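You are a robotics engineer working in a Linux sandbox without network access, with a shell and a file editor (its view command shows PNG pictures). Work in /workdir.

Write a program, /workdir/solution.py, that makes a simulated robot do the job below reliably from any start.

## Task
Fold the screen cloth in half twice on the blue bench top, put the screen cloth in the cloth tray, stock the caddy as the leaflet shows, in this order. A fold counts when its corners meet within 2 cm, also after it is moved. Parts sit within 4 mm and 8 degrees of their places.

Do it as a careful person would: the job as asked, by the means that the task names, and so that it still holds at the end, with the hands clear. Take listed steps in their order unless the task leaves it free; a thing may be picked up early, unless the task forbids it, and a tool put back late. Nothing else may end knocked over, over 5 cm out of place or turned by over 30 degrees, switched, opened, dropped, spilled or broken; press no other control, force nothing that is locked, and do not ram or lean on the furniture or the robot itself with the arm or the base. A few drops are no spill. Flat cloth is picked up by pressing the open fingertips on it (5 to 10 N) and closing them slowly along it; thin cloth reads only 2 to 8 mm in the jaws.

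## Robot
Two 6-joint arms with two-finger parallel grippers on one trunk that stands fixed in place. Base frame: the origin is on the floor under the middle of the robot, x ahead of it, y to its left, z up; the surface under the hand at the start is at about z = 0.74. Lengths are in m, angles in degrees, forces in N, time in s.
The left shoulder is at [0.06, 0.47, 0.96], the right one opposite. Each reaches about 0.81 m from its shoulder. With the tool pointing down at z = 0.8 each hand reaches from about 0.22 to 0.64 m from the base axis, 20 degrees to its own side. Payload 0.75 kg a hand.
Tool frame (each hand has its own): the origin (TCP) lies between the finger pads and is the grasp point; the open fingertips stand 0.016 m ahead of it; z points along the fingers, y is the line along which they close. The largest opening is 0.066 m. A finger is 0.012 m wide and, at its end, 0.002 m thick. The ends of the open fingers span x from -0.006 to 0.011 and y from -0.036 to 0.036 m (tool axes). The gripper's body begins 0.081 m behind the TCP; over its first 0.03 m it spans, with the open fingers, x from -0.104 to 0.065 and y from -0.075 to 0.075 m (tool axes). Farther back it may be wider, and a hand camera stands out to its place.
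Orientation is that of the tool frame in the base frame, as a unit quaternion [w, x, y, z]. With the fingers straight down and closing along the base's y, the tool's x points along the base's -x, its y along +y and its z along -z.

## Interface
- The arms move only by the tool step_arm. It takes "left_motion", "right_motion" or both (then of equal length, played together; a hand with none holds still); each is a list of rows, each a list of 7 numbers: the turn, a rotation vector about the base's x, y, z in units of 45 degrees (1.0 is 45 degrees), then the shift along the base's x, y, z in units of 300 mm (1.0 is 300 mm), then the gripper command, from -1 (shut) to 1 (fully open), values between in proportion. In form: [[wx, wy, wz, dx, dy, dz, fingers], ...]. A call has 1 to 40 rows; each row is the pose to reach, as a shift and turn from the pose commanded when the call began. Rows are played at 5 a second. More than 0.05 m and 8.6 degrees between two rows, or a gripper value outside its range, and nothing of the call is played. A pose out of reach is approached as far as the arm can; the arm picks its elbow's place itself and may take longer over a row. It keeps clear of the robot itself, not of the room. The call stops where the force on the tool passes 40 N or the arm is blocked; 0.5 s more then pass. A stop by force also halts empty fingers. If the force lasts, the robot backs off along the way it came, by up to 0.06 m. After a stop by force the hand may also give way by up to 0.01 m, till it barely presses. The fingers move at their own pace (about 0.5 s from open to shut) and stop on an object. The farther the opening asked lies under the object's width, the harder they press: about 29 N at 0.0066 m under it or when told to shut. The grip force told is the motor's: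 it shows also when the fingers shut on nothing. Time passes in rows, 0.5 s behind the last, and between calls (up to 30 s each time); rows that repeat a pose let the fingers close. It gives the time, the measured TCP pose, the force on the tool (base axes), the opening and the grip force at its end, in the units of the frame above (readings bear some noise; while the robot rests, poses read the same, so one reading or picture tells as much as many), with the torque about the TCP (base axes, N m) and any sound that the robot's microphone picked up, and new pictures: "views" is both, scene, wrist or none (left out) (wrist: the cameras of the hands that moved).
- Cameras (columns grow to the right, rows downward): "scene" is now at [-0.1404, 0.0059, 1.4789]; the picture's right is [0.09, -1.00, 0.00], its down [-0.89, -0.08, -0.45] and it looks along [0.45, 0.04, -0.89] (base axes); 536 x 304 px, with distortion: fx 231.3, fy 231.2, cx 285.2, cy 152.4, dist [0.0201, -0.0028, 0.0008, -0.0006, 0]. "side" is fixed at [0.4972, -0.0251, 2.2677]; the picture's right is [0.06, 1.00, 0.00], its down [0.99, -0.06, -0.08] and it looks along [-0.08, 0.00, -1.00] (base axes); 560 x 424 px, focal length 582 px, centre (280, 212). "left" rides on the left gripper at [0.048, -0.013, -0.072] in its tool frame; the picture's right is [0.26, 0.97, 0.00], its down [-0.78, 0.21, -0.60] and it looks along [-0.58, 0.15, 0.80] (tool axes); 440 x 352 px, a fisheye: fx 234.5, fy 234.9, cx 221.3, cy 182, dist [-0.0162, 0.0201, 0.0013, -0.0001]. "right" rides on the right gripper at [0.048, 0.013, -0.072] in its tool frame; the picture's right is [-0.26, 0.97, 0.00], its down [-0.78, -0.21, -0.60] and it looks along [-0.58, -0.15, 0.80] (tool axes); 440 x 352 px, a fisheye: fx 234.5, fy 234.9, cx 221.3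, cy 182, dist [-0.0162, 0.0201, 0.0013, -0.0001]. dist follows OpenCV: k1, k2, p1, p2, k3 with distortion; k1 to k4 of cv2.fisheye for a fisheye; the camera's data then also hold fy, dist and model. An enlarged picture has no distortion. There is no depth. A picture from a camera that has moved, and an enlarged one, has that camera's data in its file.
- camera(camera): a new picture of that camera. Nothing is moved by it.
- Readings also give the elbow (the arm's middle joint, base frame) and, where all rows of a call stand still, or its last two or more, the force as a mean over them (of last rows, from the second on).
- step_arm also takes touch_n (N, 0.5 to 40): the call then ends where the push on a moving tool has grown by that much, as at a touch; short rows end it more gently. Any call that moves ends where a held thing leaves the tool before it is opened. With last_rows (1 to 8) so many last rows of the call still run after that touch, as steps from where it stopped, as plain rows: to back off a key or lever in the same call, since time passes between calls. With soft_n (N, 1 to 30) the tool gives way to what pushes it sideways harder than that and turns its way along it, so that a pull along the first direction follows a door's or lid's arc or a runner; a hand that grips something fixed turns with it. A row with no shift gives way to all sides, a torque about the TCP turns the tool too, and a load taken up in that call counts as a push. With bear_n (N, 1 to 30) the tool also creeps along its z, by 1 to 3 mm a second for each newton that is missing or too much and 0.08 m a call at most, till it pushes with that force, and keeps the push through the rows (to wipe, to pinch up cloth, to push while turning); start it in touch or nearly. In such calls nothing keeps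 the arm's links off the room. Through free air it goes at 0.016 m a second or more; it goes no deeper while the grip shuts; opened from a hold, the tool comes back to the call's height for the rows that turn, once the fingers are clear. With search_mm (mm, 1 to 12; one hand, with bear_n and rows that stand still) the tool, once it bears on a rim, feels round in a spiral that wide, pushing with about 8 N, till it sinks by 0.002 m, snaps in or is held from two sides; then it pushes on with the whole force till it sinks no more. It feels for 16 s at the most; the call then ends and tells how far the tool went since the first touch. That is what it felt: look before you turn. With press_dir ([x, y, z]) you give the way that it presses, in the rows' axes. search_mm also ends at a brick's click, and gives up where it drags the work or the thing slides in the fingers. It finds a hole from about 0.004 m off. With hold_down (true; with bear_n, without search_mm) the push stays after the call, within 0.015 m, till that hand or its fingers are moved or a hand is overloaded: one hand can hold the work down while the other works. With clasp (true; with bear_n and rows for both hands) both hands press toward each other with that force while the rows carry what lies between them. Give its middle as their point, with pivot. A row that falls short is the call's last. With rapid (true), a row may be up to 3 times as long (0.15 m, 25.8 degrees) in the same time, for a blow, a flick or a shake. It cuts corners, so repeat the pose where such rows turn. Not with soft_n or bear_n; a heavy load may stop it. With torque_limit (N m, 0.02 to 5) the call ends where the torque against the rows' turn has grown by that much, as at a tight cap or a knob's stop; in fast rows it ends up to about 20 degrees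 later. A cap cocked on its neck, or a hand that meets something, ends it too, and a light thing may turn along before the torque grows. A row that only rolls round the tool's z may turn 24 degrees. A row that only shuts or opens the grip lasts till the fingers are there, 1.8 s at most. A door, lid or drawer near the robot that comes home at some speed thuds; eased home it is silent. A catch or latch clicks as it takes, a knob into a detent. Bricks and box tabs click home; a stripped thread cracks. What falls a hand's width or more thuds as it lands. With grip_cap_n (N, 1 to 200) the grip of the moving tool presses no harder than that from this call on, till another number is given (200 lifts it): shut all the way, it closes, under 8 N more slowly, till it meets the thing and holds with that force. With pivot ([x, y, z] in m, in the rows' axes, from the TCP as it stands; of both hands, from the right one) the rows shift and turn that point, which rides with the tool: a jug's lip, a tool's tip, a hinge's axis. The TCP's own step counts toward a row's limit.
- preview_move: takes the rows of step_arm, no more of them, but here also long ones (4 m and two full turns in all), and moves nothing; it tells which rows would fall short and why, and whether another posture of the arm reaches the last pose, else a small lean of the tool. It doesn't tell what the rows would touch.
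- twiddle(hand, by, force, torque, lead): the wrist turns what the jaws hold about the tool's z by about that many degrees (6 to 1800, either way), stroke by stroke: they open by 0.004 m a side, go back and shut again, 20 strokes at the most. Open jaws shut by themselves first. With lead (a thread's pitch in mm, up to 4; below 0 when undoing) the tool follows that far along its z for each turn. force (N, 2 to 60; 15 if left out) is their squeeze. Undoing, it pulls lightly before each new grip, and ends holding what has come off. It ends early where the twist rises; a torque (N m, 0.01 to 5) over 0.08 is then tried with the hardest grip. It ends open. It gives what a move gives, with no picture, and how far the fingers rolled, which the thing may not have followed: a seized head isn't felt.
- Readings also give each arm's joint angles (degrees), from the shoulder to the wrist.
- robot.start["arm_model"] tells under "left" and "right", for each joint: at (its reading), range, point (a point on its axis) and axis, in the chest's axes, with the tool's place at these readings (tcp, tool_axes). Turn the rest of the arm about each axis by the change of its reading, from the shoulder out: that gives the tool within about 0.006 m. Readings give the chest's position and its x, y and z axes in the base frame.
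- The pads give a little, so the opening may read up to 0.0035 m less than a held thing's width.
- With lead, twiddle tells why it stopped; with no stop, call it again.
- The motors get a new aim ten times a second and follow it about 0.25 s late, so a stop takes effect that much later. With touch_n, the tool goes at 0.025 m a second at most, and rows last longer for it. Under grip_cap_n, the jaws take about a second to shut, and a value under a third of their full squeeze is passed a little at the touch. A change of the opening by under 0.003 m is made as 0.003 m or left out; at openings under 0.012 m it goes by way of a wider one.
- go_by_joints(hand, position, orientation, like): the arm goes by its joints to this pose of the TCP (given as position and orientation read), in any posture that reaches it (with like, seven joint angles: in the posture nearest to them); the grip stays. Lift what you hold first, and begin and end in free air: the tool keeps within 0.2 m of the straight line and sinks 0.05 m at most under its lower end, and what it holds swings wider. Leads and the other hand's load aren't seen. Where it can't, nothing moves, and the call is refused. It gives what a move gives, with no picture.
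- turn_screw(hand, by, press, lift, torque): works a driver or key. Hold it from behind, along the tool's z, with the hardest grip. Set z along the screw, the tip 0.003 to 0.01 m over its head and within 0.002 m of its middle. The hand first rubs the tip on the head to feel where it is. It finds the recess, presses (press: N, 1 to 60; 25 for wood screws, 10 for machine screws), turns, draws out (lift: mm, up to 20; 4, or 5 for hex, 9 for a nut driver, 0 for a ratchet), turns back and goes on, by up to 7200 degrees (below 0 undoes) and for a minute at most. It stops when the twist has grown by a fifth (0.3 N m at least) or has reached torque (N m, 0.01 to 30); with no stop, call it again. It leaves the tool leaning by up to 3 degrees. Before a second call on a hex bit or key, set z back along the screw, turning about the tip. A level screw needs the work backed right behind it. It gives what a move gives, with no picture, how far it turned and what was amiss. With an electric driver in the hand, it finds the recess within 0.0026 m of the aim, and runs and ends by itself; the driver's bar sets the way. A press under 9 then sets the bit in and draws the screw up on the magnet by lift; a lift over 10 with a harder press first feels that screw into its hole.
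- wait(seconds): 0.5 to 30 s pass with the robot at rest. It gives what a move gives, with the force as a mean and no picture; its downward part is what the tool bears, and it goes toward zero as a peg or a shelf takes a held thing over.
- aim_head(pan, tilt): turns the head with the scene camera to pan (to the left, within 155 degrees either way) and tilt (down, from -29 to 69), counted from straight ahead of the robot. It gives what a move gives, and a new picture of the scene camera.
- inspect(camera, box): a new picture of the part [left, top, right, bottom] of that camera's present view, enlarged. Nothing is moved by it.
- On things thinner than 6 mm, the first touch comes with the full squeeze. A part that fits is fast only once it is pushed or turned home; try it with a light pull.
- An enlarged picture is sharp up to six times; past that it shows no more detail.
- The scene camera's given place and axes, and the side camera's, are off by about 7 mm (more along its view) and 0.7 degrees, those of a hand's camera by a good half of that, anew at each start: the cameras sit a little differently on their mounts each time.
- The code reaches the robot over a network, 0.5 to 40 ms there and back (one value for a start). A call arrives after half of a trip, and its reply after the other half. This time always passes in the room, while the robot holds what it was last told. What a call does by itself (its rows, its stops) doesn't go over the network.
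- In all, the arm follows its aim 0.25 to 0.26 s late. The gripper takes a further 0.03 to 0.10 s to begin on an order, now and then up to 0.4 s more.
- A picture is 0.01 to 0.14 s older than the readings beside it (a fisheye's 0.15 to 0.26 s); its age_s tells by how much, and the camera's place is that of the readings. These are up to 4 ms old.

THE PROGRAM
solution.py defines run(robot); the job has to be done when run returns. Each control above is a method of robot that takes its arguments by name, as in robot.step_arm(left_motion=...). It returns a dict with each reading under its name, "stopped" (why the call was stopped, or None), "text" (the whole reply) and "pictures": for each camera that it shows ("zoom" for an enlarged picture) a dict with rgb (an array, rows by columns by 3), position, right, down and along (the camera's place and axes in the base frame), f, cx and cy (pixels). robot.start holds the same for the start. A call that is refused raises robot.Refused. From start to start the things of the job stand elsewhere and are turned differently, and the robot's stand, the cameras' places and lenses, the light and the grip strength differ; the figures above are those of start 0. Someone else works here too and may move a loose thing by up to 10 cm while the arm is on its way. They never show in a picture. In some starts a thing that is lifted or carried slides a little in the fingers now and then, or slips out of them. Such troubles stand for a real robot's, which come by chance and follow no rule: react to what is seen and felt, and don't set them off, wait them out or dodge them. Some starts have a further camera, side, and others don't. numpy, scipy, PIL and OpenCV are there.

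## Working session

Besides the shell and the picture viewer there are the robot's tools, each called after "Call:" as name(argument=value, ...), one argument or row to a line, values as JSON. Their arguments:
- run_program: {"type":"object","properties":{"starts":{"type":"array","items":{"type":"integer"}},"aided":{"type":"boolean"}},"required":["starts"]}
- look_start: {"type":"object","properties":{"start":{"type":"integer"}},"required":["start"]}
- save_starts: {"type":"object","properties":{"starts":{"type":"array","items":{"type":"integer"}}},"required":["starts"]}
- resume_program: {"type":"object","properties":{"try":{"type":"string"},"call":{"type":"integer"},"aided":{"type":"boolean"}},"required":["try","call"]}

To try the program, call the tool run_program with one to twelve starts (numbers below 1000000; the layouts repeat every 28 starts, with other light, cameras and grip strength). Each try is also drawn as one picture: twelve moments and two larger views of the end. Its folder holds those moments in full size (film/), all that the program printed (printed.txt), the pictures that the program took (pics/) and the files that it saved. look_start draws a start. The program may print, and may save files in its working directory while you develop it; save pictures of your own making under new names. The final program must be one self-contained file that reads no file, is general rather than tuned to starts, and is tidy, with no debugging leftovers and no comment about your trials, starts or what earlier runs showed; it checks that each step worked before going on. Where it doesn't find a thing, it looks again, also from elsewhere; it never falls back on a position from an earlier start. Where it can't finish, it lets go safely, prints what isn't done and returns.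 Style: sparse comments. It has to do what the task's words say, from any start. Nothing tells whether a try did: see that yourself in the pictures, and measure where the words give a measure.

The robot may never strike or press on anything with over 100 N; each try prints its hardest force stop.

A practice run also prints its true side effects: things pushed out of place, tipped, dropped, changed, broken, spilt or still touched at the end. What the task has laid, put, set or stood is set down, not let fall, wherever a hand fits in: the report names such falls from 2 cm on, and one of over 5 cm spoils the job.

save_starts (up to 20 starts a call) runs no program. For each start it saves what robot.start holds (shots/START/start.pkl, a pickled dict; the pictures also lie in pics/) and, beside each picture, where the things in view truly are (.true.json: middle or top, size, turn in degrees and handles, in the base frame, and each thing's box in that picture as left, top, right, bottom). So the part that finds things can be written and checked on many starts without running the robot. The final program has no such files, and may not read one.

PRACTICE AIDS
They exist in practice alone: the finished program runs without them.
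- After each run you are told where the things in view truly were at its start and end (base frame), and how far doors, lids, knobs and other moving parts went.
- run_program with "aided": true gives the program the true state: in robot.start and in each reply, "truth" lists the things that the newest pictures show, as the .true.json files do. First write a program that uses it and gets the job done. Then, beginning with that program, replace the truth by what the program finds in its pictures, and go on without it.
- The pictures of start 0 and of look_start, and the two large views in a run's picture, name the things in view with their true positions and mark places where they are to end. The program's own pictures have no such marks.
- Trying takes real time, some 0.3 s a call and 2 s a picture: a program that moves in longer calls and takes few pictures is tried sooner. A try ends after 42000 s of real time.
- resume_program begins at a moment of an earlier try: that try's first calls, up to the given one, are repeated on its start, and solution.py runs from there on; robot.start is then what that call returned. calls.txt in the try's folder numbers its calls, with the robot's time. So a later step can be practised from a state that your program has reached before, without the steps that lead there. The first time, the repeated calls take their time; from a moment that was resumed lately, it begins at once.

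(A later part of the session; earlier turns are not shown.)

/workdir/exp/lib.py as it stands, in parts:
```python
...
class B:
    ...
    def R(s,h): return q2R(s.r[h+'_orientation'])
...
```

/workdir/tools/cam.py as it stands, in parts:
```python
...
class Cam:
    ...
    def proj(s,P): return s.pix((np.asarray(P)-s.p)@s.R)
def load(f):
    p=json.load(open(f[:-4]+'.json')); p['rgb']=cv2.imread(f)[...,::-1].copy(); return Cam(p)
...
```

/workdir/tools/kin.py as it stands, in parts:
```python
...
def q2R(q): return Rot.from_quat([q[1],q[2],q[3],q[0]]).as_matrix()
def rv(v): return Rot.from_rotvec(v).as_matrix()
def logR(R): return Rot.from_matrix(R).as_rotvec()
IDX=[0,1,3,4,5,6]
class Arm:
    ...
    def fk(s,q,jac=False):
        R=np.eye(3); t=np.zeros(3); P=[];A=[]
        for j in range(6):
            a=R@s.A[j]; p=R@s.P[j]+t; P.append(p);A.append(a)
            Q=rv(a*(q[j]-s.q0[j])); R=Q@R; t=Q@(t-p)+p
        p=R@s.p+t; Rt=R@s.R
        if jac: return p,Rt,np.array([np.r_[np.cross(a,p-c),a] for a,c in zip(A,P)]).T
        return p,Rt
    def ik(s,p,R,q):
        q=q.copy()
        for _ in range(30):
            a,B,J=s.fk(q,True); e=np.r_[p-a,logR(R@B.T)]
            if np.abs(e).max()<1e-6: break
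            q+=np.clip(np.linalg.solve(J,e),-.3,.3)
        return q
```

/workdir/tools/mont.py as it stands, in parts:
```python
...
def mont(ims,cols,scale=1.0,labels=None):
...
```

View /workdir/v/a.png

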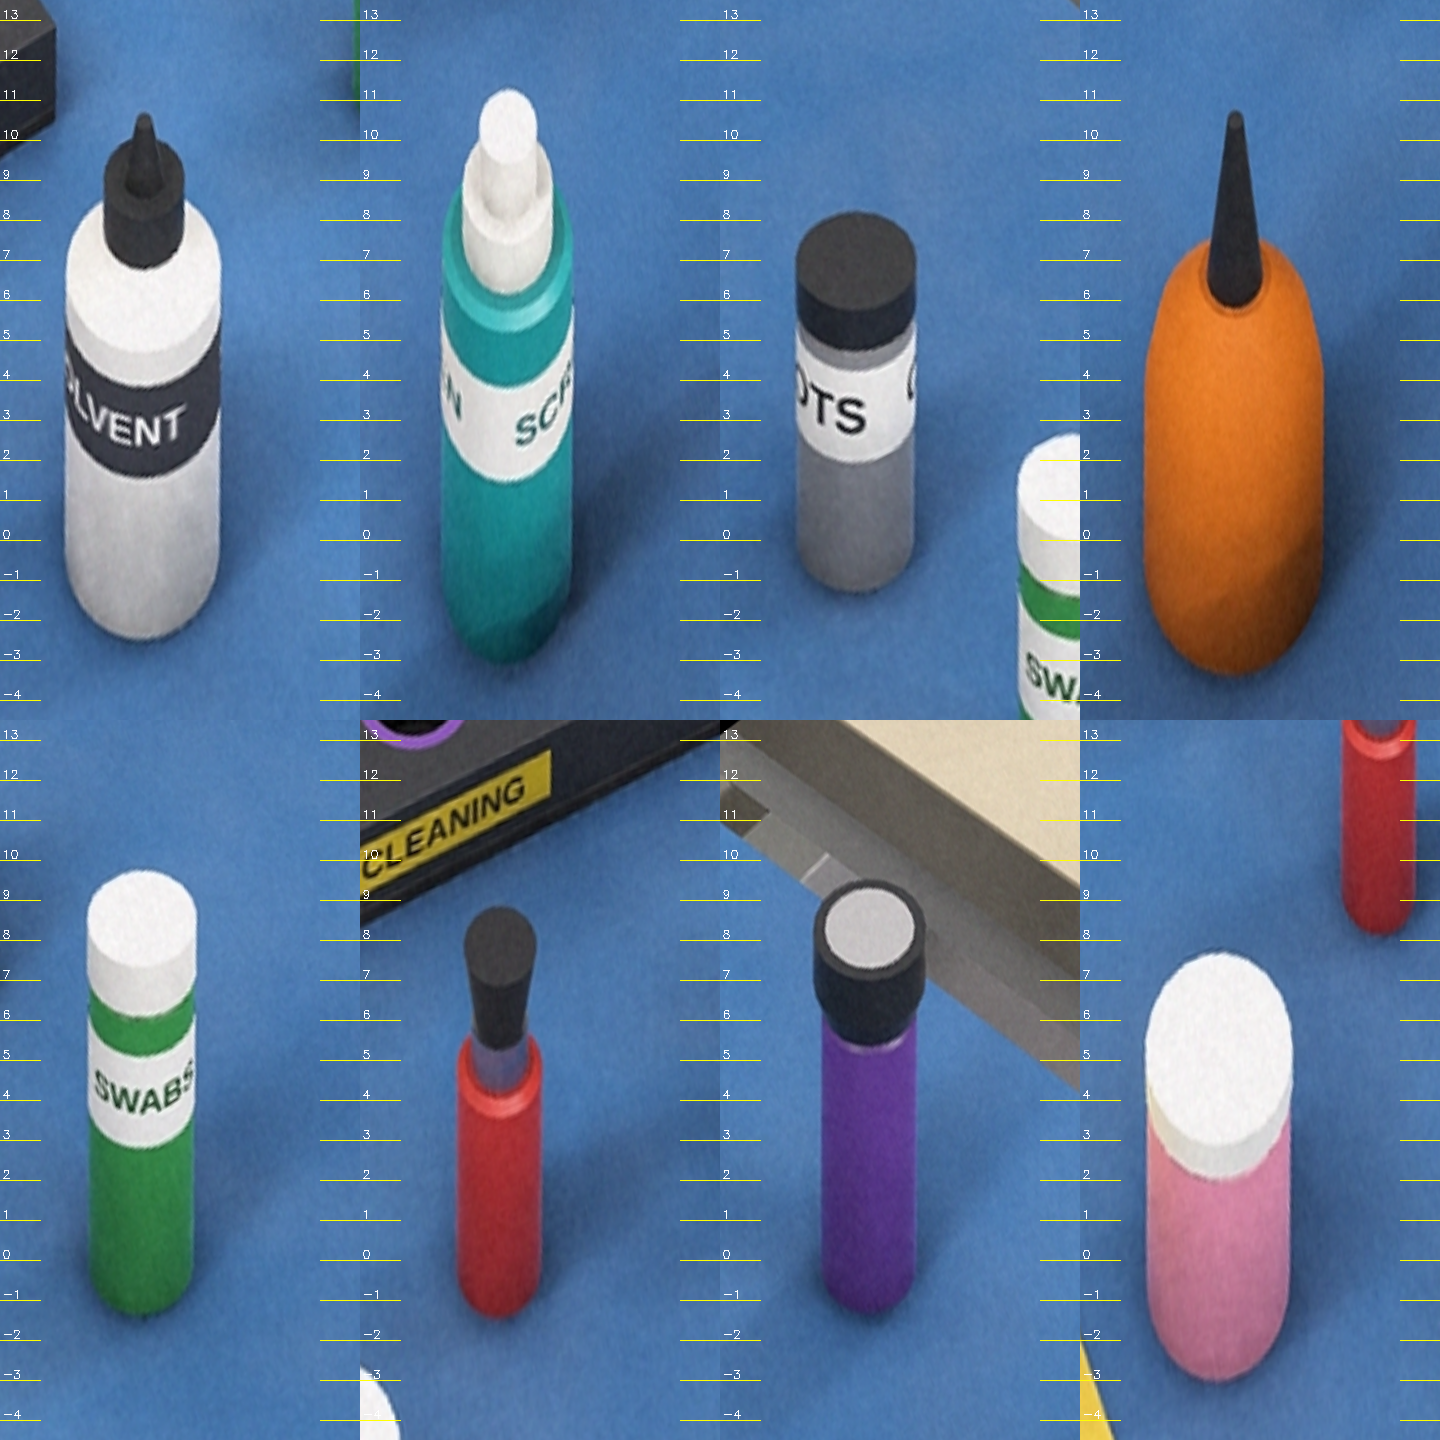

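```bash
cd /workdir
cat > tools/an7.py <<'E'
import pickle,sys; sys.path.insert(0,'tools')
from kin import *
for k in (3,8,13):
    D=pickle.load(open(f'runs/006_start{k}/log.pkl','rb')); A=Arm(D['start'],'right'); L=D['L']; X=[]
    for a,l in zip(L[:32],L[1:33]):
        r=l['r']; q=np.radians(r['right_joint angles'])[IDX]; p,R,J=A.fk(q,True)
        qc=A.ik(l['cp'],l['cR'],q); f=0.6
        qb=A.ik(a['cp']*(1-f)+f*l['cp'],rv(logR(l['cR']@a['cR'].T)*f)@a['cR'],q)
        f=0.9; qe=A.ik(a['cp']*(1-f)+f*l['cp'],rv(logR(l['cR']@a['cR'].T)*f)@a['cR'],q)
        X.append((np.degrees(qc-q),np.degrees(qc-qb)*(np.sign(qc-qb)==np.sign(qc-qe)),np.hypot(*(p[:2]-[0.06,-0.47])),np.degrees(q)))
    E=np.array([x[0] for x in X]); d=np.array([x[1] for x in X]); r=np.array([x[2] for x in X]); Q=np.array([x[3] for x in X])
    for j in range(6):
        s=f'{k} j{j} '
        for sg in(1,-1):
            m=d[:,j]*sg>2
            c=np.polyfit(r[m]-0.45,E[m,j],1); s+='| n%d %.2f %+.1f/m sd %.2f '%(m.sum(),c[1],c[0],np.std(E[m,j]-np.polyval(c,r[m]-0.45)))
        print(s)
E
python3 tools/an7.py
```

```text
3 j0 | n14 0.16 +0.0/m sd 0.25 | n12 -0.18 -2.5/m sd 0.24 
3 j1 | n11 0.60 -3.0/m sd 0.10 | n8 -1.50 -5.6/m sd 0.07 
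3 j2 | n12 -0.04 -2.5/m sd 0.13 | n14 -1.00 -2.7/m sd 0.19 
3 j3 | n6 0.11 +3.8/m sd 0.26 | n8 -0.22 -0.2/m sd 0.46 
3 j4 | n12 0.32 +2.4/m sd 0.21 | n11 -0.20 +3.1/m sd 0.17 
3 j5 | n13 0.04 +0.2/m sd 0.29 | n16 0.13 -2.2/m sd 0.33 
8 j0 | n11 0.31 -1.8/m sd 0.33 | n11 -0.04 -2.2/m sd 0.17 
8 j1 | n10 0.60 +5.3/m sd 0.31 | n9 -1.44 -7.1/m sd 0.23 
8 j2 | n11 -0.16 -1.8/m sd 0.33 | n14 -1.20 -6.4/m sd 0.73 
8 j3 | n6 -0.22 +3.0/m sd 0.35 | n7 -0.45 +2.5/m sd 0.45 
8 j4 | n12 0.45 +6.0/m sd 0.45 | n11 -0.19 +1.5/m sd 0.35 
8 j5 | n13 0.23 -2.4/m sd 0.35 | n16 0.15 -3.4/m sd 0.25 
13 j0 | n13 0.28 -0.2/m sd 0.40 | n11 -0.14 -2.7/m sd 0.27 
13 j1 | n14 0.81 +2.6/m sd 0.22 | n10 -1.20 -5.4/m sd 0.22 
13 j2 | n12 -0.43 -3.1/m sd 0.30 | n15 -1.13 -3.2/m sd 0.28 
13 j3 | n6 0.14 +3.8/m sd 0.39 | n5 -0.09 +3.8/m sd 0.38 
13 j4 | n11 0.52 +4.6/m sd 0.22 | n9 -0.16 +1.1/m sd 0.30 
13 j5 | n13 0.00 -1.5/m sd 0.47 | n16 0.11 -3.0/m sd 0.33 
```

```bash
cd /workdir; cat > tools/an8.py <<'E'
import pickle,sys; sys.path.insert(0,'tools')
from kin import *; from cam import *; from mont import mont
L=pickle.load(open('runs/007_start2/log.pkl','rb')); ims=[]
for h in('left','right'):
  for n,p,r in L:
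    if n in('w1','w-0.4','w-1'):
        c=Cam(r['pictures'][h]); P=np.array(r[h+'_position']); R=q2R(r[h+'_orientation']); g=r[h+'_finger_gap']/2
        im=cv2.resize(c.rgb[70:250,100:340,::-1],None,fx=2.4,fy=2.4,interpolation=cv2.INTER_CUBIC); im=(255*(im/255)**0.6).astype(np.uint8)
        for s in(1,-1):
            for x,z,col in((0.006,0.016,(0,0,255)),(-0.006,0.016,(0,255,0)),(0,0,(255,255,255))):
                u=(c.proj(P+R@[x,s*g,z])-[100,70]+0.5)*2.4; cv2.circle(im,tuple(u.astype(int)),3,col,-1)
        ims.append(im)
cv2.imwrite('v/a.png',mont(ims,3))
E
python3 tools/an8.py
```

```text
(no output)
```

View /workdir/v/a.png

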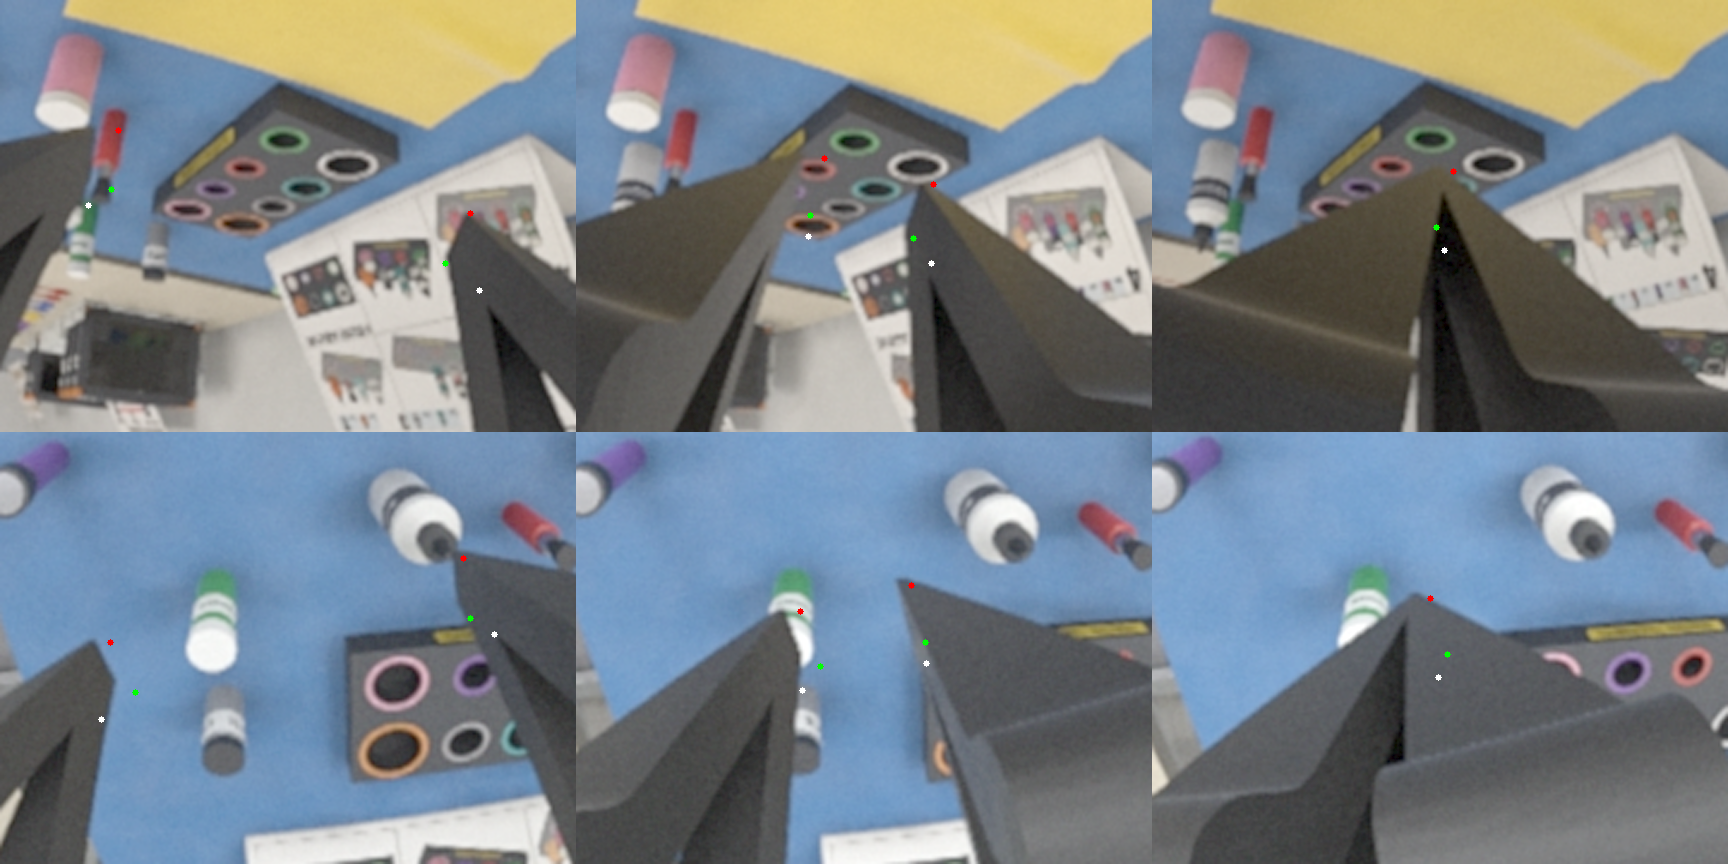

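```bash
cd /workdir; mkdir -p src; cat > src/a_base.py <<'E'
"""Fold the screen cloth twice, lay it in its tray and stock the cleaning caddy."""
import cv2
import numpy as np
from scipy.ndimage import gaussian_filter1d
from scipy.optimize import least_squares
from scipy.spatial import cKDTree
from scipy.spatial.transform import Rotation

HANDS = ("left", "right")
BENCH = 0.74
CLOTH_Z = BENCH + 0.001
CLOTH_SIDE = 0.30
TIP = 0.016
FULL_GAP = 0.066
UP = np.array([0.0, 0.0, 1.0])


class Failed(Exception):
    pass


def norm(v):
    return np.linalg.norm(v, axis=-1)


def unit(v):
    v = np.asarray(v, float)
    return v / (norm(v)[..., None] + 1e-12)


def left_of(v):
    return np.stack([-v[..., 1], v[..., 0]], -1)


def cross2(a, b):
    return a[..., 0] * b[..., 1] - a[..., 1] * b[..., 0]


def bearing(v):
    return np.degrees(np.arctan2(v[..., 1], v[..., 0]))


def toward(degrees):
    return np.stack([np.cos(np.radians(degrees)), np.sin(np.radians(degrees))], -1)


def wrap(degrees):
    return (degrees + 180) % 360 - 180


def at(xy, z):
    xy = np.asarray(xy, float)[..., :2]
    return np.concatenate([xy, np.broadcast_to(z, xy.shape[:-1])[..., None]], -1)


def turn(v):
    return cv2.Rodrigues(np.asarray(v, float))[0]


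def turn_of(R):
    return Rotation.from_matrix(R).as_rotvec()


def axes(pose):
    """A pose is x, y, z, heading of the tool's -x, tilt of the fingers toward it, roll."""
    h, t, r = np.radians(pose[3:6])
    return turn([0, 0, h]) @ turn([0, -t, 0]) @ turn([r, 0, 0]) @ np.diag([-1.0, 1.0, -1.0])


def pose_of(p, R):
    h, t, r = Rotation.from_matrix(R @ np.diag([-1.0, 1.0, -1.0])).as_euler("ZYX", degrees=True)
    return np.array([*p, h, -t, r])


def raised(pose, by):
    return np.asarray(pose, float) + [0, 0, by, 0, 0, 0]


def rigid_fit(a, b):
    """Angle in degrees and shift that lay the plane points a on b."""
    a0, b0 = a - a.mean(0), b - b.mean(0)
    angle = np.degrees(np.arctan2(cross2(a0, b0).sum(), (a0 * b0).sum()))
    return angle, b.mean(0) - spun(a.mean(0), angle)


def spun(xy, degrees):
    c, s = toward(degrees)
    return np.asarray(xy) @ np.array([[c, s], [-s, c]])


class View:
    """A picture with its lens; p and R are the camera's calibrated place and axes."""

    def __init__(self, picture, owner):
        self.owner = owner
        self.rgb = np.asarray(picture["rgb"], np.float32)
        self.f = np.array([picture["f"], picture.get("fy", picture["f"])])
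        self.centre = np.array([picture["cx"], picture["cy"]])
        self.lens, self.dist = picture.get("model"), picture.get("dist")
        R = Rotation.from_matrix(np.array([picture[k] for k in ("right", "down", "along")]).T).as_matrix()
        self.given = self.p, self.R = np.array(picture["position"], float), R
        self.size = np.array(self.rgb.shape[1::-1])

    def bend(self, d):
        x, y, z = d[..., 0], d[..., 1], d[..., 2]
        if self.lens == "fisheye":
            r = np.hypot(x, y) + 1e-12
            t = np.arctan2(r, z)
            return d[..., :2] * (t * np.polyval([*self.dist[::-1], 1], t * t) / r)[..., None]
        z = np.maximum(z, 1e-3)
        a, b = x / z, y / z
        if self.dist is None:
            return np.stack([a, b], -1)
        k1, k2, p1, p2, k3 = self.dist
        r2 = np.minimum(a * a + b * b, 4)
        m = 1 + r2 * (k1 + r2 * (k2 + r2 * k3))
        return np.stack([a * m + 2 * p1 * a * b + p2 * (r2 + 2 * a * a),
                         b * m + 2 * p2 * a * b + p1 * (r2 + 2 * b * b)], -1)

    def pixel(self, points):
        return self.centre + self.f * self.bend((np.asarray(points) - self.p) @ self.R)

    def rays(self, pixels):
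        want = (np.asarray(pixels, float) - self.centre) / self.f
        guess = want.copy()
        for _ in range(8):
            if self.lens == "fisheye":
                t = norm(guess)[..., None] + 1e-12
                d = np.concatenate([guess / t * np.sin(t), np.cos(t)], -1)
            else:
                d = at(guess, 1.0)
            guess += want - self.bend(d)
        return unit(d)

    def ground(self, pixels, z):
        return meet_level(self.p, self.R, self.rays(pixels), z)

    def shows(self, pixels, margin=2):
        return ((pixels >= margin) & (pixels < self.size - 1 - margin)).all(-1)


def meet_level(p, R, rays, z):
    d = rays @ R.T
    return p[:2] + d[..., :2] * ((z - p[2]) / np.minimum(d[..., 2], -1e-3))[..., None]


def sample(image, pixels, outside=0.0):
    flat = np.asarray(pixels, np.float32).reshape(-1, 2)
    n = len(flat)
    grid = np.concatenate([flat, np.zeros((1024 - n % 1024, 2), np.float32)]).reshape(-1, 1024, 2)
    out = cv2.remap(image, grid, None, cv2.INTER_LINEAR, borderValue=(outside,) * 4)
    return out.reshape((-1,) + image.shape[2:])[:n].reshape(pixels.shape[:-1] + image.shape[2:])


def blur(image, sigma):
    return cv2.GaussianBlur(np.asarray(image, np.float32), (0, 0), sigma)


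def disc(radius):
    return cv2.getStructuringElement(cv2.MORPH_ELLIPSE, (2 * radius + 1,) * 2)


def grown(mask, radius):
    change = cv2.dilate if radius > 0 else cv2.erode
    return change(mask.astype(np.uint8), disc(abs(radius))) > 0


E
cat > src/b_rig.py <<'E'
class Arm:
    JOINTS = [0, 1, 3, 4, 5, 6]
    PLAY = np.radians([0.15, 0.85, 0.4, 0.12, 0.28, 0.1])
    REACH = 0.592

    def __init__(self, start, hand):
        model, chest = start["arm_model"][hand], np.array(start["chest position"])
        self.home = np.radians(model["at"])[self.JOINTS]
        self.range = np.radians(model["range"])[self.JOINTS]
        self.points = np.array(model["point"])[self.JOINTS] + chest
        self.dirs = unit(np.array(model["axis"])[self.JOINTS])
        self.tcp = np.array(model["tcp"]) + chest
        self.tool = Rotation.from_matrix(np.array(model["tool_axes"]).T).as_matrix()
        self.shoulder = self.points[1]
        self.hand_length = norm(self.tcp - self.points[4])
        self.slack = np.zeros(6)
        self.order = float(np.clip(start[hand + "_finger_gap"], 0, FULL_GAP))

    def chain(self, q):
        R, t, points, dirs = np.eye(3), np.zeros(3), [], []
        for point, axis, angle in zip(self.points, self.dirs, q - self.home):
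            points.append(R @ point + t)
            dirs.append(R @ axis)
            Q = turn(dirs[-1] * angle)
            R, t = Q @ R, Q @ (t - points[-1]) + points[-1]
        return R @ self.tcp + t, R @ self.tool, np.array(points), np.array(dirs)

    def forward(self, q):
        return self.chain(q)[:2]

    def inverse(self, p, R, q):
        wrist = p - R[:, 2] * self.hand_length - self.shoulder
        p = p - unit(wrist) * max(0.0, norm(wrist) - self.REACH - 0.009)
        for _ in range(40):
            here, now, points, dirs = self.chain(q)
            miss = np.r_[p - here, turn_of(R @ now.T)]
            if np.abs(miss).max() < 2e-5:
                break
            J = np.c_[np.cross(dirs, here - points), dirs].T
            step = np.linalg.solve(J.T @ J + 1e-6 * np.eye(6), J.T @ miss)
            q = q + step / max(1.0, np.abs(step).max() / 0.3)
        return q

    def stretch(self, pose):
        return norm(pose[:3] - axes(pose)[:, 2] * self.hand_length - self.shoulder)

    def outward(self, xy):
        return bearing(np.asarray(xy)[..., :2] - self.shoulder[:2])

    def unwound(self, pose):
        """The same pose, its heading counted the way that the wrist can roll to it."""
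        pose = np.array(pose, float)
        out = self.outward(pose)
        pose[3] = out + wrap(pose[3] - out)
        return pose


class Calibration:
    """Errors of the scene camera, the joints and the hand cameras, fitted to all that was seen."""
    SPAN = {"scene": slice(0, 6), "left": slice(6, 21), "right": slice(21, 36)}
    HAND_SPREAD = np.r_[[0.005] * 3, np.radians([0.4] * 3 + [1.5, 1, 1, 3, 3, 2]), [0.008] * 3]
    SPREAD = np.r_[[0.009] * 3, np.radians([0.7] * 3), HAND_SPREAD, HAND_SPREAD]

    def __init__(self, arms):
        self.arms, self.x, self.terms = arms, np.zeros(36), []

    def joint_error(self, hand, x=None):
        x = (self.x if x is None else x)[self.SPAN[hand]]
        arm = self.arms[hand]
        return x[6:12], x[12:] + arm.tcp - arm.forward(arm.home + x[6:12])[0]

    def carried(self, hand, q, p, R, x=None):
        """Where something truly is that the readings at joints q put at p, R."""
        offset, shift = self.joint_error(hand, x)
        (a, A), (b, B) = self.arms[hand].forward(q), self.arms[hand].forward(q + offset)
        return B @ A.T @ (p - a) + b + shift, B @ A.T @ R

    def mounted(self, view, x):
        (p, R), error = view.given, x[self.SPAN[view.owner]]
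        return p + R @ error[:3], R @ turn(error[3:6])

    def camera(self, view, x):
        p, R = self.mounted(view, x)
        return (p, R) if view.owner == "scene" else self.carried(view.owner, view.q, p, R, x)

    def place(self, view):
        view.p, view.R = self.camera(view, self.x)
        if view.owner != "scene":
            view.tool = self.carried(view.owner, view.q, *view.read_tool)
        return view

    def add_tips(self, view, tips, pixels):
        p, R = view.read_tool
        points, rays = p + tips @ R.T, view.rays(pixels)

        def miss(x):
            c, C = self.mounted(view, x)
            return np.cross(unit((points - c) @ C), rays)[:, :2].ravel() / 0.004
        self.terms.append(((view.owner,), miss))

    def add_shared(self, view, pixels, scene, scene_pixels, z, spread, across=None):
        """Points on a level that both views show; with across, only that direction is known."""
        rays, scene_rays = view.rays(pixels), scene.rays(scene_pixels)

        def miss(x):
            d = meet_level(*self.camera(view, x), rays, z) - meet_level(*self.camera(scene, x), scene_rays, z)
            return (d.ravel() if across is None else (d * across).sum(1)) / spread
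        self.terms.append(((view.owner, "scene"), miss))

    def add_pattern(self, view, pixels, pattern, z, spread):
        rays = view.rays(pixels)

        def miss(x):
            seen = meet_level(*self.camera(view, x), rays, z)
            angle, shift = rigid_fit(pattern, seen)
            return (spun(pattern, angle) + shift - seen).ravel() / spread
        self.terms.append(((view.owner,), miss))

    def add_touch(self, hand, q, tip, z):
        self.terms.append(((hand,), lambda x: (self.carried(hand, q, tip, np.eye(3), x)[0][2:] - z) / 0.0015))

    def solve(self, rounds=4):
        for _ in range(rounds):
            H, g = np.eye(36), self.x / self.SPREAD
            for owners, miss in self.terms:
                r = miss(self.x)
                J = np.zeros((len(r), 36))
                for i in np.concatenate([np.arange(36)[self.SPAN[o]] for o in owners]):
                    x = self.x.copy()
                    x[i] += 1e-3 * self.SPREAD[i]
                    J[:, i] = (miss(x) - r) / 1e-3
                w = 1 / (1 + (r / 1.5) ** 2)
                H, g = H + J.T @ (J * w[:, None]), g + J.T @ (r * w)
            self.x = self.x - np.linalg.solve(H, g) * self.SPREAD


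class Rig:
    """The robot in calibrated poses, with the play of its joints taken up."""

    def __init__(self, robot):
        self.robot, self.reading = robot, dict(robot.start)
        self.arms = {hand: Arm(robot.start, hand) for hand in HANDS}
        self.calibration = Calibration(self.arms)
        self.whole = View(robot.start["pictures"]["scene"], "scene")

    def note(self, reply):
        self.reading.update(reply)
        return reply

    def read_tool(self, hand):
        w, x, y, z = self.reading[hand + "_orientation"]
        return np.array(self.reading[hand + "_position"]), Rotation.from_quat([x, y, z, w]).as_matrix()

    def joints(self, hand):
        rough = np.radians(self.reading[hand + "_joint angles"])[Arm.JOINTS]
        return self.arms[hand].inverse(*self.read_tool(hand), rough)

    def pose(self, hand):
        true = self.calibration.carried(hand, self.joints(hand), *self.read_tool(hand))
        return self.arms[hand].unwound(pose_of(*true))

    def gap(self, hand):
        return self.reading[hand + "_finger_gap"]

    def aim_head(self, pan, tilt):
        self.whole = View(self.note(self.robot.aim_head(pan=pan, tilt=tilt))["pictures"]["scene"], "scene")

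    def scene(self):
        self.whole = View(self.robot.camera(camera="scene")["pictures"]["scene"], "scene")
        return self.calibration.place(self.whole)

    def zoom(self, points):
        """An enlarged scene picture that holds these points."""
        pixels = self.calibration.place(self.whole).pixel(np.reshape(points, (-1, 3)))
        size = self.whole.size
        half = size / 2 * np.clip(((np.ptp(pixels, axis=0) + 6) / size).max(), 1 / 6, 1)
        middle = np.clip((pixels.min(0) + pixels.max(0)) / 2, half, size - half)
        box = [int(v) for v in np.r_[middle - half, middle + half]]
        return self.calibration.place(View(self.robot.inspect(camera="scene", box=box)["pictures"]["zoom"], "scene"))

    def wrist(self, hand):
        view = View(self.robot.camera(camera=hand)["pictures"][hand], hand)
        view.q, view.read_tool, view.gap = self.joints(hand), self.read_tool(hand), self.gap(hand)
        return self.calibration.place(view)

    def move(self, paths, gaps=None, pace=0.03, rest=1, **options):
        """Leads each hand through its poses, all in step; False if the way was cut short."""
        paths = {h: np.array([self.pose(h)] + [self.arms[h].unwound(p) for p in np.reshape(path, (-1, 6))])
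                 for h, path in paths.items()}
        length = np.max([np.maximum(norm(np.diff(p[:, :3], axis=0)) / pace, norm(np.diff(p[:, 3:], axis=0)) / 5.5)
                         for p in paths.values()], axis=0)
        marks = np.concatenate([k + np.linspace(0, 1, int(n) + 2)[1:] for k, n in enumerate(length)])
        marks = np.r_[marks, [marks[-1]] * rest]
        for hand, gap in (gaps or {}).items():
            self.arms[hand].order = gap
        for part in np.array_split(marks, (len(marks) + 39) // 40):
            motions, aims = {}, {}
            for hand, path in paths.items():
                poses = np.array([np.interp(part, np.arange(len(path)), column) for column in path.T]).T
                motions[hand + "_motion"], aims[hand] = self.rows(hand, poses)
            reply = self.note(self.robot.step_arm(**motions, **options))
            for hand, aim in aims.items():
                self.arms[hand].slack = np.clip(aim - self.joints(hand), -Arm.PLAY, Arm.PLAY)
            if reply["stopped"]:
                return False
        return True

    def rows(self, hand, poses):
        arm, q, rows = self.arms[hand], self.joints(hand), []
        offset, shift = self.calibration.joint_error(hand)
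        slack = arm.slack
        p0, R0 = arm.forward(q + slack)
        step = np.zeros(6)
        for pose in poses:
            q_next = arm.inverse(pose[:3] - shift, axes(pose), q + offset) - offset
            slack, q = np.clip(slack + 8 * (q_next - q), -Arm.PLAY, Arm.PLAY), q_next
            p, R = arm.forward(q + slack)
            want = np.r_[turn_of(R @ R0.T), p - p0]
            change = np.r_[turn_of(turn(want[:3]) @ turn(step[:3]).T), want[3:] - step[3:]]
            change /= max(1.0, norm(change[:3]) / np.radians(8.4), norm(change[3:]) / 0.049)
            step = np.r_[turn_of(turn(change[:3]) @ turn(step[:3])), step[3:] + change[3:]]
            rows.append([*(step[:3] / (np.pi / 4)).tolist(), *(step[3:] / 0.3).tolist(), self.jaws(arm.order)])
        return rows, q + slack

    @staticmethod
    def jaws(gap):
        return float(np.clip(2 * gap / FULL_GAP - 1, -1, 1))

    def settle(self, goals, within=0.0015, tries=4, **options):
        for _ in range(tries):
            off = {h: goal for h, goal in goals.items() if self.miss(h, goal) > within}
            if not off:
                break
            if not self.move(off, pace=0.012, **options):
                return False
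        return True

    def miss(self, hand, goal):
        pose = self.pose(hand)
        return max(norm(pose[:3] - goal[:3]), 0.08 * norm(turn_of(axes(goal) @ axes(pose).T)))

    def grip(self, gaps, rows=1, rest=0, **options):
        motions = {}
        for hand, gap in gaps.items():
            steps = np.r_[np.linspace(self.arms[hand].order, gap, rows + 1)[1:], [gap] * rest]
            motions[hand + "_motion"] = [[0.0] * 6 + [self.jaws(g)] for g in steps]
            self.arms[hand].order = gap
        return self.note(self.robot.step_arm(**motions, **options))


E
cat > src/c_see.py <<'E'
def find_tips(view):
    """The outer corners of the two open fingertips: tool points and their pixels."""
    (p, R), (c, C) = view.read_tool, view.given
    light = blur(np.log(view.rgb.max(2) + 20), 0.7)
    shifts = np.stack(np.meshgrid(*[np.arange(-24, 24.1, 0.5)] * 2), -1).reshape(-1, 2)
    tips, pixels = [], []
    for side in (-1, 1):
        rim = (FINGER_RIM + [0, view.gap / 2, 0]) * [1, side, 1]
        rim_pixels = view.centre + view.f * view.bend((p + rim @ R.T - c) @ C)
        score = 0
        for a, b in zip(rim_pixels[:-1], rim_pixels[1:]):
            out = left_of(unit(b - a)) * -np.sign(cross2(b - a, rim_pixels.mean(0) - a))
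            line = np.linspace(a, b, 10)[1:-1] + shifts[:, None]
            score = score + np.minimum(sample(light, line + 1.2 * out) - sample(light, line - 1.2 * out), 0.8).mean(1)
        if score.max() < 0.8:
            return None
        tips.append(rim[1])
        pixels.append(rim_pixels[1] + shifts[score.argmax()])
    return np.array(tips), np.array(pixels)


FINGER_RIM = np.array([[0.0085, 0.0062, 0.005], [0.005, 0.001, 0.016], [-0.005, 0.0, 0.016], [-0.009, 0.001, 0.005]])


def yellow(rgb):
    r, g, b = np.moveaxis(rgb, -1, 0)
    return (g - b > 0.2 * g + 12) & (g > 0.64 * r) & (g < 1.08 * r) & (r > 0.42 * np.percentile(r, 97))


def blue(rgb):
    r, g, b = np.moveaxis(rgb, -1, 0)
    return (b - r > 0.3 * b + 6) & (b > 1.1 * g) & (g > 1.1 * r)


def largest(mask):
    count, labels, stats, _ = cv2.connectedComponentsWithStats(mask.astype(np.uint8))
    return labels == 1 + stats[1:, cv2.CC_STAT_AREA].argmax() if count > 1 else np.zeros_like(mask, bool)


def cloth_rim(view, mask=None):
    """Pixels where the cloth borders on the bench, and their outward directions."""
    rgb = blur(view.rgb, 0.8)
    mask = largest(yellow(rgb)) if mask is None else mask
    contours = cv2.findContours(mask.astype(np.uint8), cv2.RETR_EXTERNAL, cv2.CHAIN_APPROX_NONE)[0]
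    if not contours:
        return np.zeros((0, 2)), np.zeros((0, 2))
    rim = gaussian_filter1d(max(contours, key=len)[:, 0].astype(float), 1.5, axis=0, mode="wrap")
    out = left_of(unit(np.roll(rim, -3, 0) - np.roll(rim, 3, 0)))
    steps = np.arange(-4, 4.1, 0.25)
    across = sample(rgb[..., 0] - rgb[..., 2], rim[:, None] + out[:, None] * steps[:, None])
    inner, outer = across[:, :4].mean(1, keepdims=True), across[:, -4:].mean(1, keepdims=True)
    share = np.clip((across - outer) / np.maximum(inner - outer, 1), 0, 1).mean(1)
    good = (sample(blue(rgb).astype(np.float32), rim + 4 * out) > 0.9) & view.shows(rim, 6)
    return (rim + out * (8.25 * share - 4.125)[:, None])[good], out[good]


def rim_on_bench(view, pixels, out):
    points = view.ground(pixels, CLOTH_Z)
    along = unit(view.ground(pixels + left_of(out), CLOTH_Z) - points)
    normals = left_of(along)
    return points, normals * np.sign((normals * (view.ground(pixels + out, CLOTH_Z) - points)).sum(1))[:, None]


def match_rim(rig, view, scene):
    """Ties a hand camera to the scene camera by the cloth's rim; False if they do not agree."""
    calibration = rig.calibration
    scene_pixels, scene_out = cloth_rim(scene)
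    pixels, out = cloth_rim(view)
    if min(len(pixels), len(scene_pixels)) < 60:
        return False
    known, known_normals = rim_on_bench(calibration.place(scene), scene_pixels, scene_out)
    keep = np.linspace(0, len(pixels) - 1, 60).astype(int)
    pixels, out = pixels[keep], out[keep]
    tree = cKDTree(np.c_[known, 0.04 * known_normals])
    before = calibration.x.copy(), list(calibration.terms)
    for reach, spread in ((0.06, 0.02), (0.025, 0.008), (0.012, 0.003)):
        points, normals = rim_on_bench(calibration.place(view), pixels, out)
        distance, nearest = tree.query(np.c_[points, 0.04 * normals])
        good = distance < reach
        if good.sum() < 20:
            calibration.x, calibration.terms = before
            return False
        calibration.terms = list(before[1])
        calibration.add_shared(view, pixels[good], scene, scene_pixels[nearest[good]], CLOTH_Z, spread,
                               known_normals[nearest[good]])
        calibration.solve(2)
    calibration.place(scene)
    return True


E
cat > tools/t_tips.py <<'E'
import pickle,sys,glob
exec(''.join(open(f).read() for f in sorted(glob.glob('src/[abc]_*.py'))))
np.set_printoptions(precision=1,suppress=True,linewidth=200)
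class RB: pass
X={h:[] for h in HANDS}
for k in range(28):
    rb=RB(); rb.start=pickle.load(open(f'shots/{k}/start.pkl','rb')); rig=Rig(rb)
    for h in HANDS:
        v=View(rb.start['pictures'][h],h); v.q,v.read_tool,v.gap=rig.joints(h),rig.read_tool(h),rig.gap(h)
        t=find_tips(v)
        if t is None: continue
        rig.calibration.add_tips(v,*t); rig.calibration.solve(10); p,R=rig.calibration.mounted(v,rig.calibration.x)
        X[h].append(np.r_[(p-v.given[0])@v.read_tool[1]*1000,np.abs(rig.calibration.terms[-1][1](rig.calibration.x)).max()])
        if k in(3,8,13): print(k,h,X[h][-1])
for h in HANDS: print(h,len(X[h]),np.mean(X[h],0),np.std(X[h],0),np.max(np.abs(X[h]),0))
E
python3 tools/t_tips.py
```

```text
3 left [-5.9 -1.9 -0.8  0.1]
3 right [-7.6 -3.5  4.3 37.6]
8 left [-7.  -0.8  4.5  0.6]
8 right [-3.4 -0.5  2.5  0.3]
13 left [-3.8 -1.1 -1.6 13.7]
13 right [ 5.5  3.8 -5.3 14.5]
left 28 [-2.6  0.7 -0.8  0.8] [2.9 2.8 3.1 2.5] [ 7.   8.2  7.7 13.7]
right 26 [-1.4  1.9 -3.3  7.3] [ 3.3  3.8  4.4 10.3] [ 7.6  8.9 12.6 37.6]
```

```bash
cd /workdir; cat > tools/t_tips2.py <<'E'
import pickle,sys,glob
exec(''.join(open(f).read() for f in sorted(glob.glob('src/[abc]_*.py'))))
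sys.path.insert(0,'tools'); from mont import mont
np.set_printoptions(precision=1,suppress=True,linewidth=200)
class RB: pass
ims=[]
for k in (3,8,13):
    D=pickle.load(open(f'runs/006_start{k}/log.pkl','rb')); rb=RB(); rb.start=D['start']; rig=Rig(rb); P=[];S=[]
    for l in D['L'][:22]:
        rig.note(l['r']); h='right'
        v=View(l['r']['pictures'][h],h); v.q,v.read_tool,v.gap=rig.joints(h),rig.read_tool(h),rig.gap(h); S.append(v.rgb)
    v.rgb=np.percentile(S,75,axis=0).astype(np.float32); t=find_tips(v)
    rig.calibration.add_tips(v,*t); rig.calibration.solve(10); p,R=rig.calibration.mounted(v,rig.calibration.x)
    print(k,(p-v.given[0])@v.read_tool[1]*1000,rig.calibration.terms[-1][1](rig.calibration.x))
    v.p,v.R=p,R
    im=cv2.resize(v.rgb[90:210,110:320,::-1].astype(np.uint8),None,fx=5,fy=5,interpolation=cv2.INTER_CUBIC)
    for s in(1,-1):
        u=(v.pixel(v.read_tool[0]+((FINGER_RIM+[0,v.gap/2,0])*[1,s,1])@v.read_tool[1].T)-[110,90]+0.5)*5
        cv2.polylines(im,[u.astype(np.int32)],False,(0,0,255),1)
    ims.append(im[50:550])
cv2.imwrite('v/a.png',mont(ims[:2],1))
E
python3 tools/t_tips2.py
```

```text
3 [-2.7  1.4 -4.2] [ 0.1  0.1 -0.  -0.1]
8 [-2.2 -1.4  2.2] [-0.5  0.   0.4 -0. ]
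13 [-3.1  1.3 -5.1] [ 0.6 -0.  -0.4 -0. ]
```

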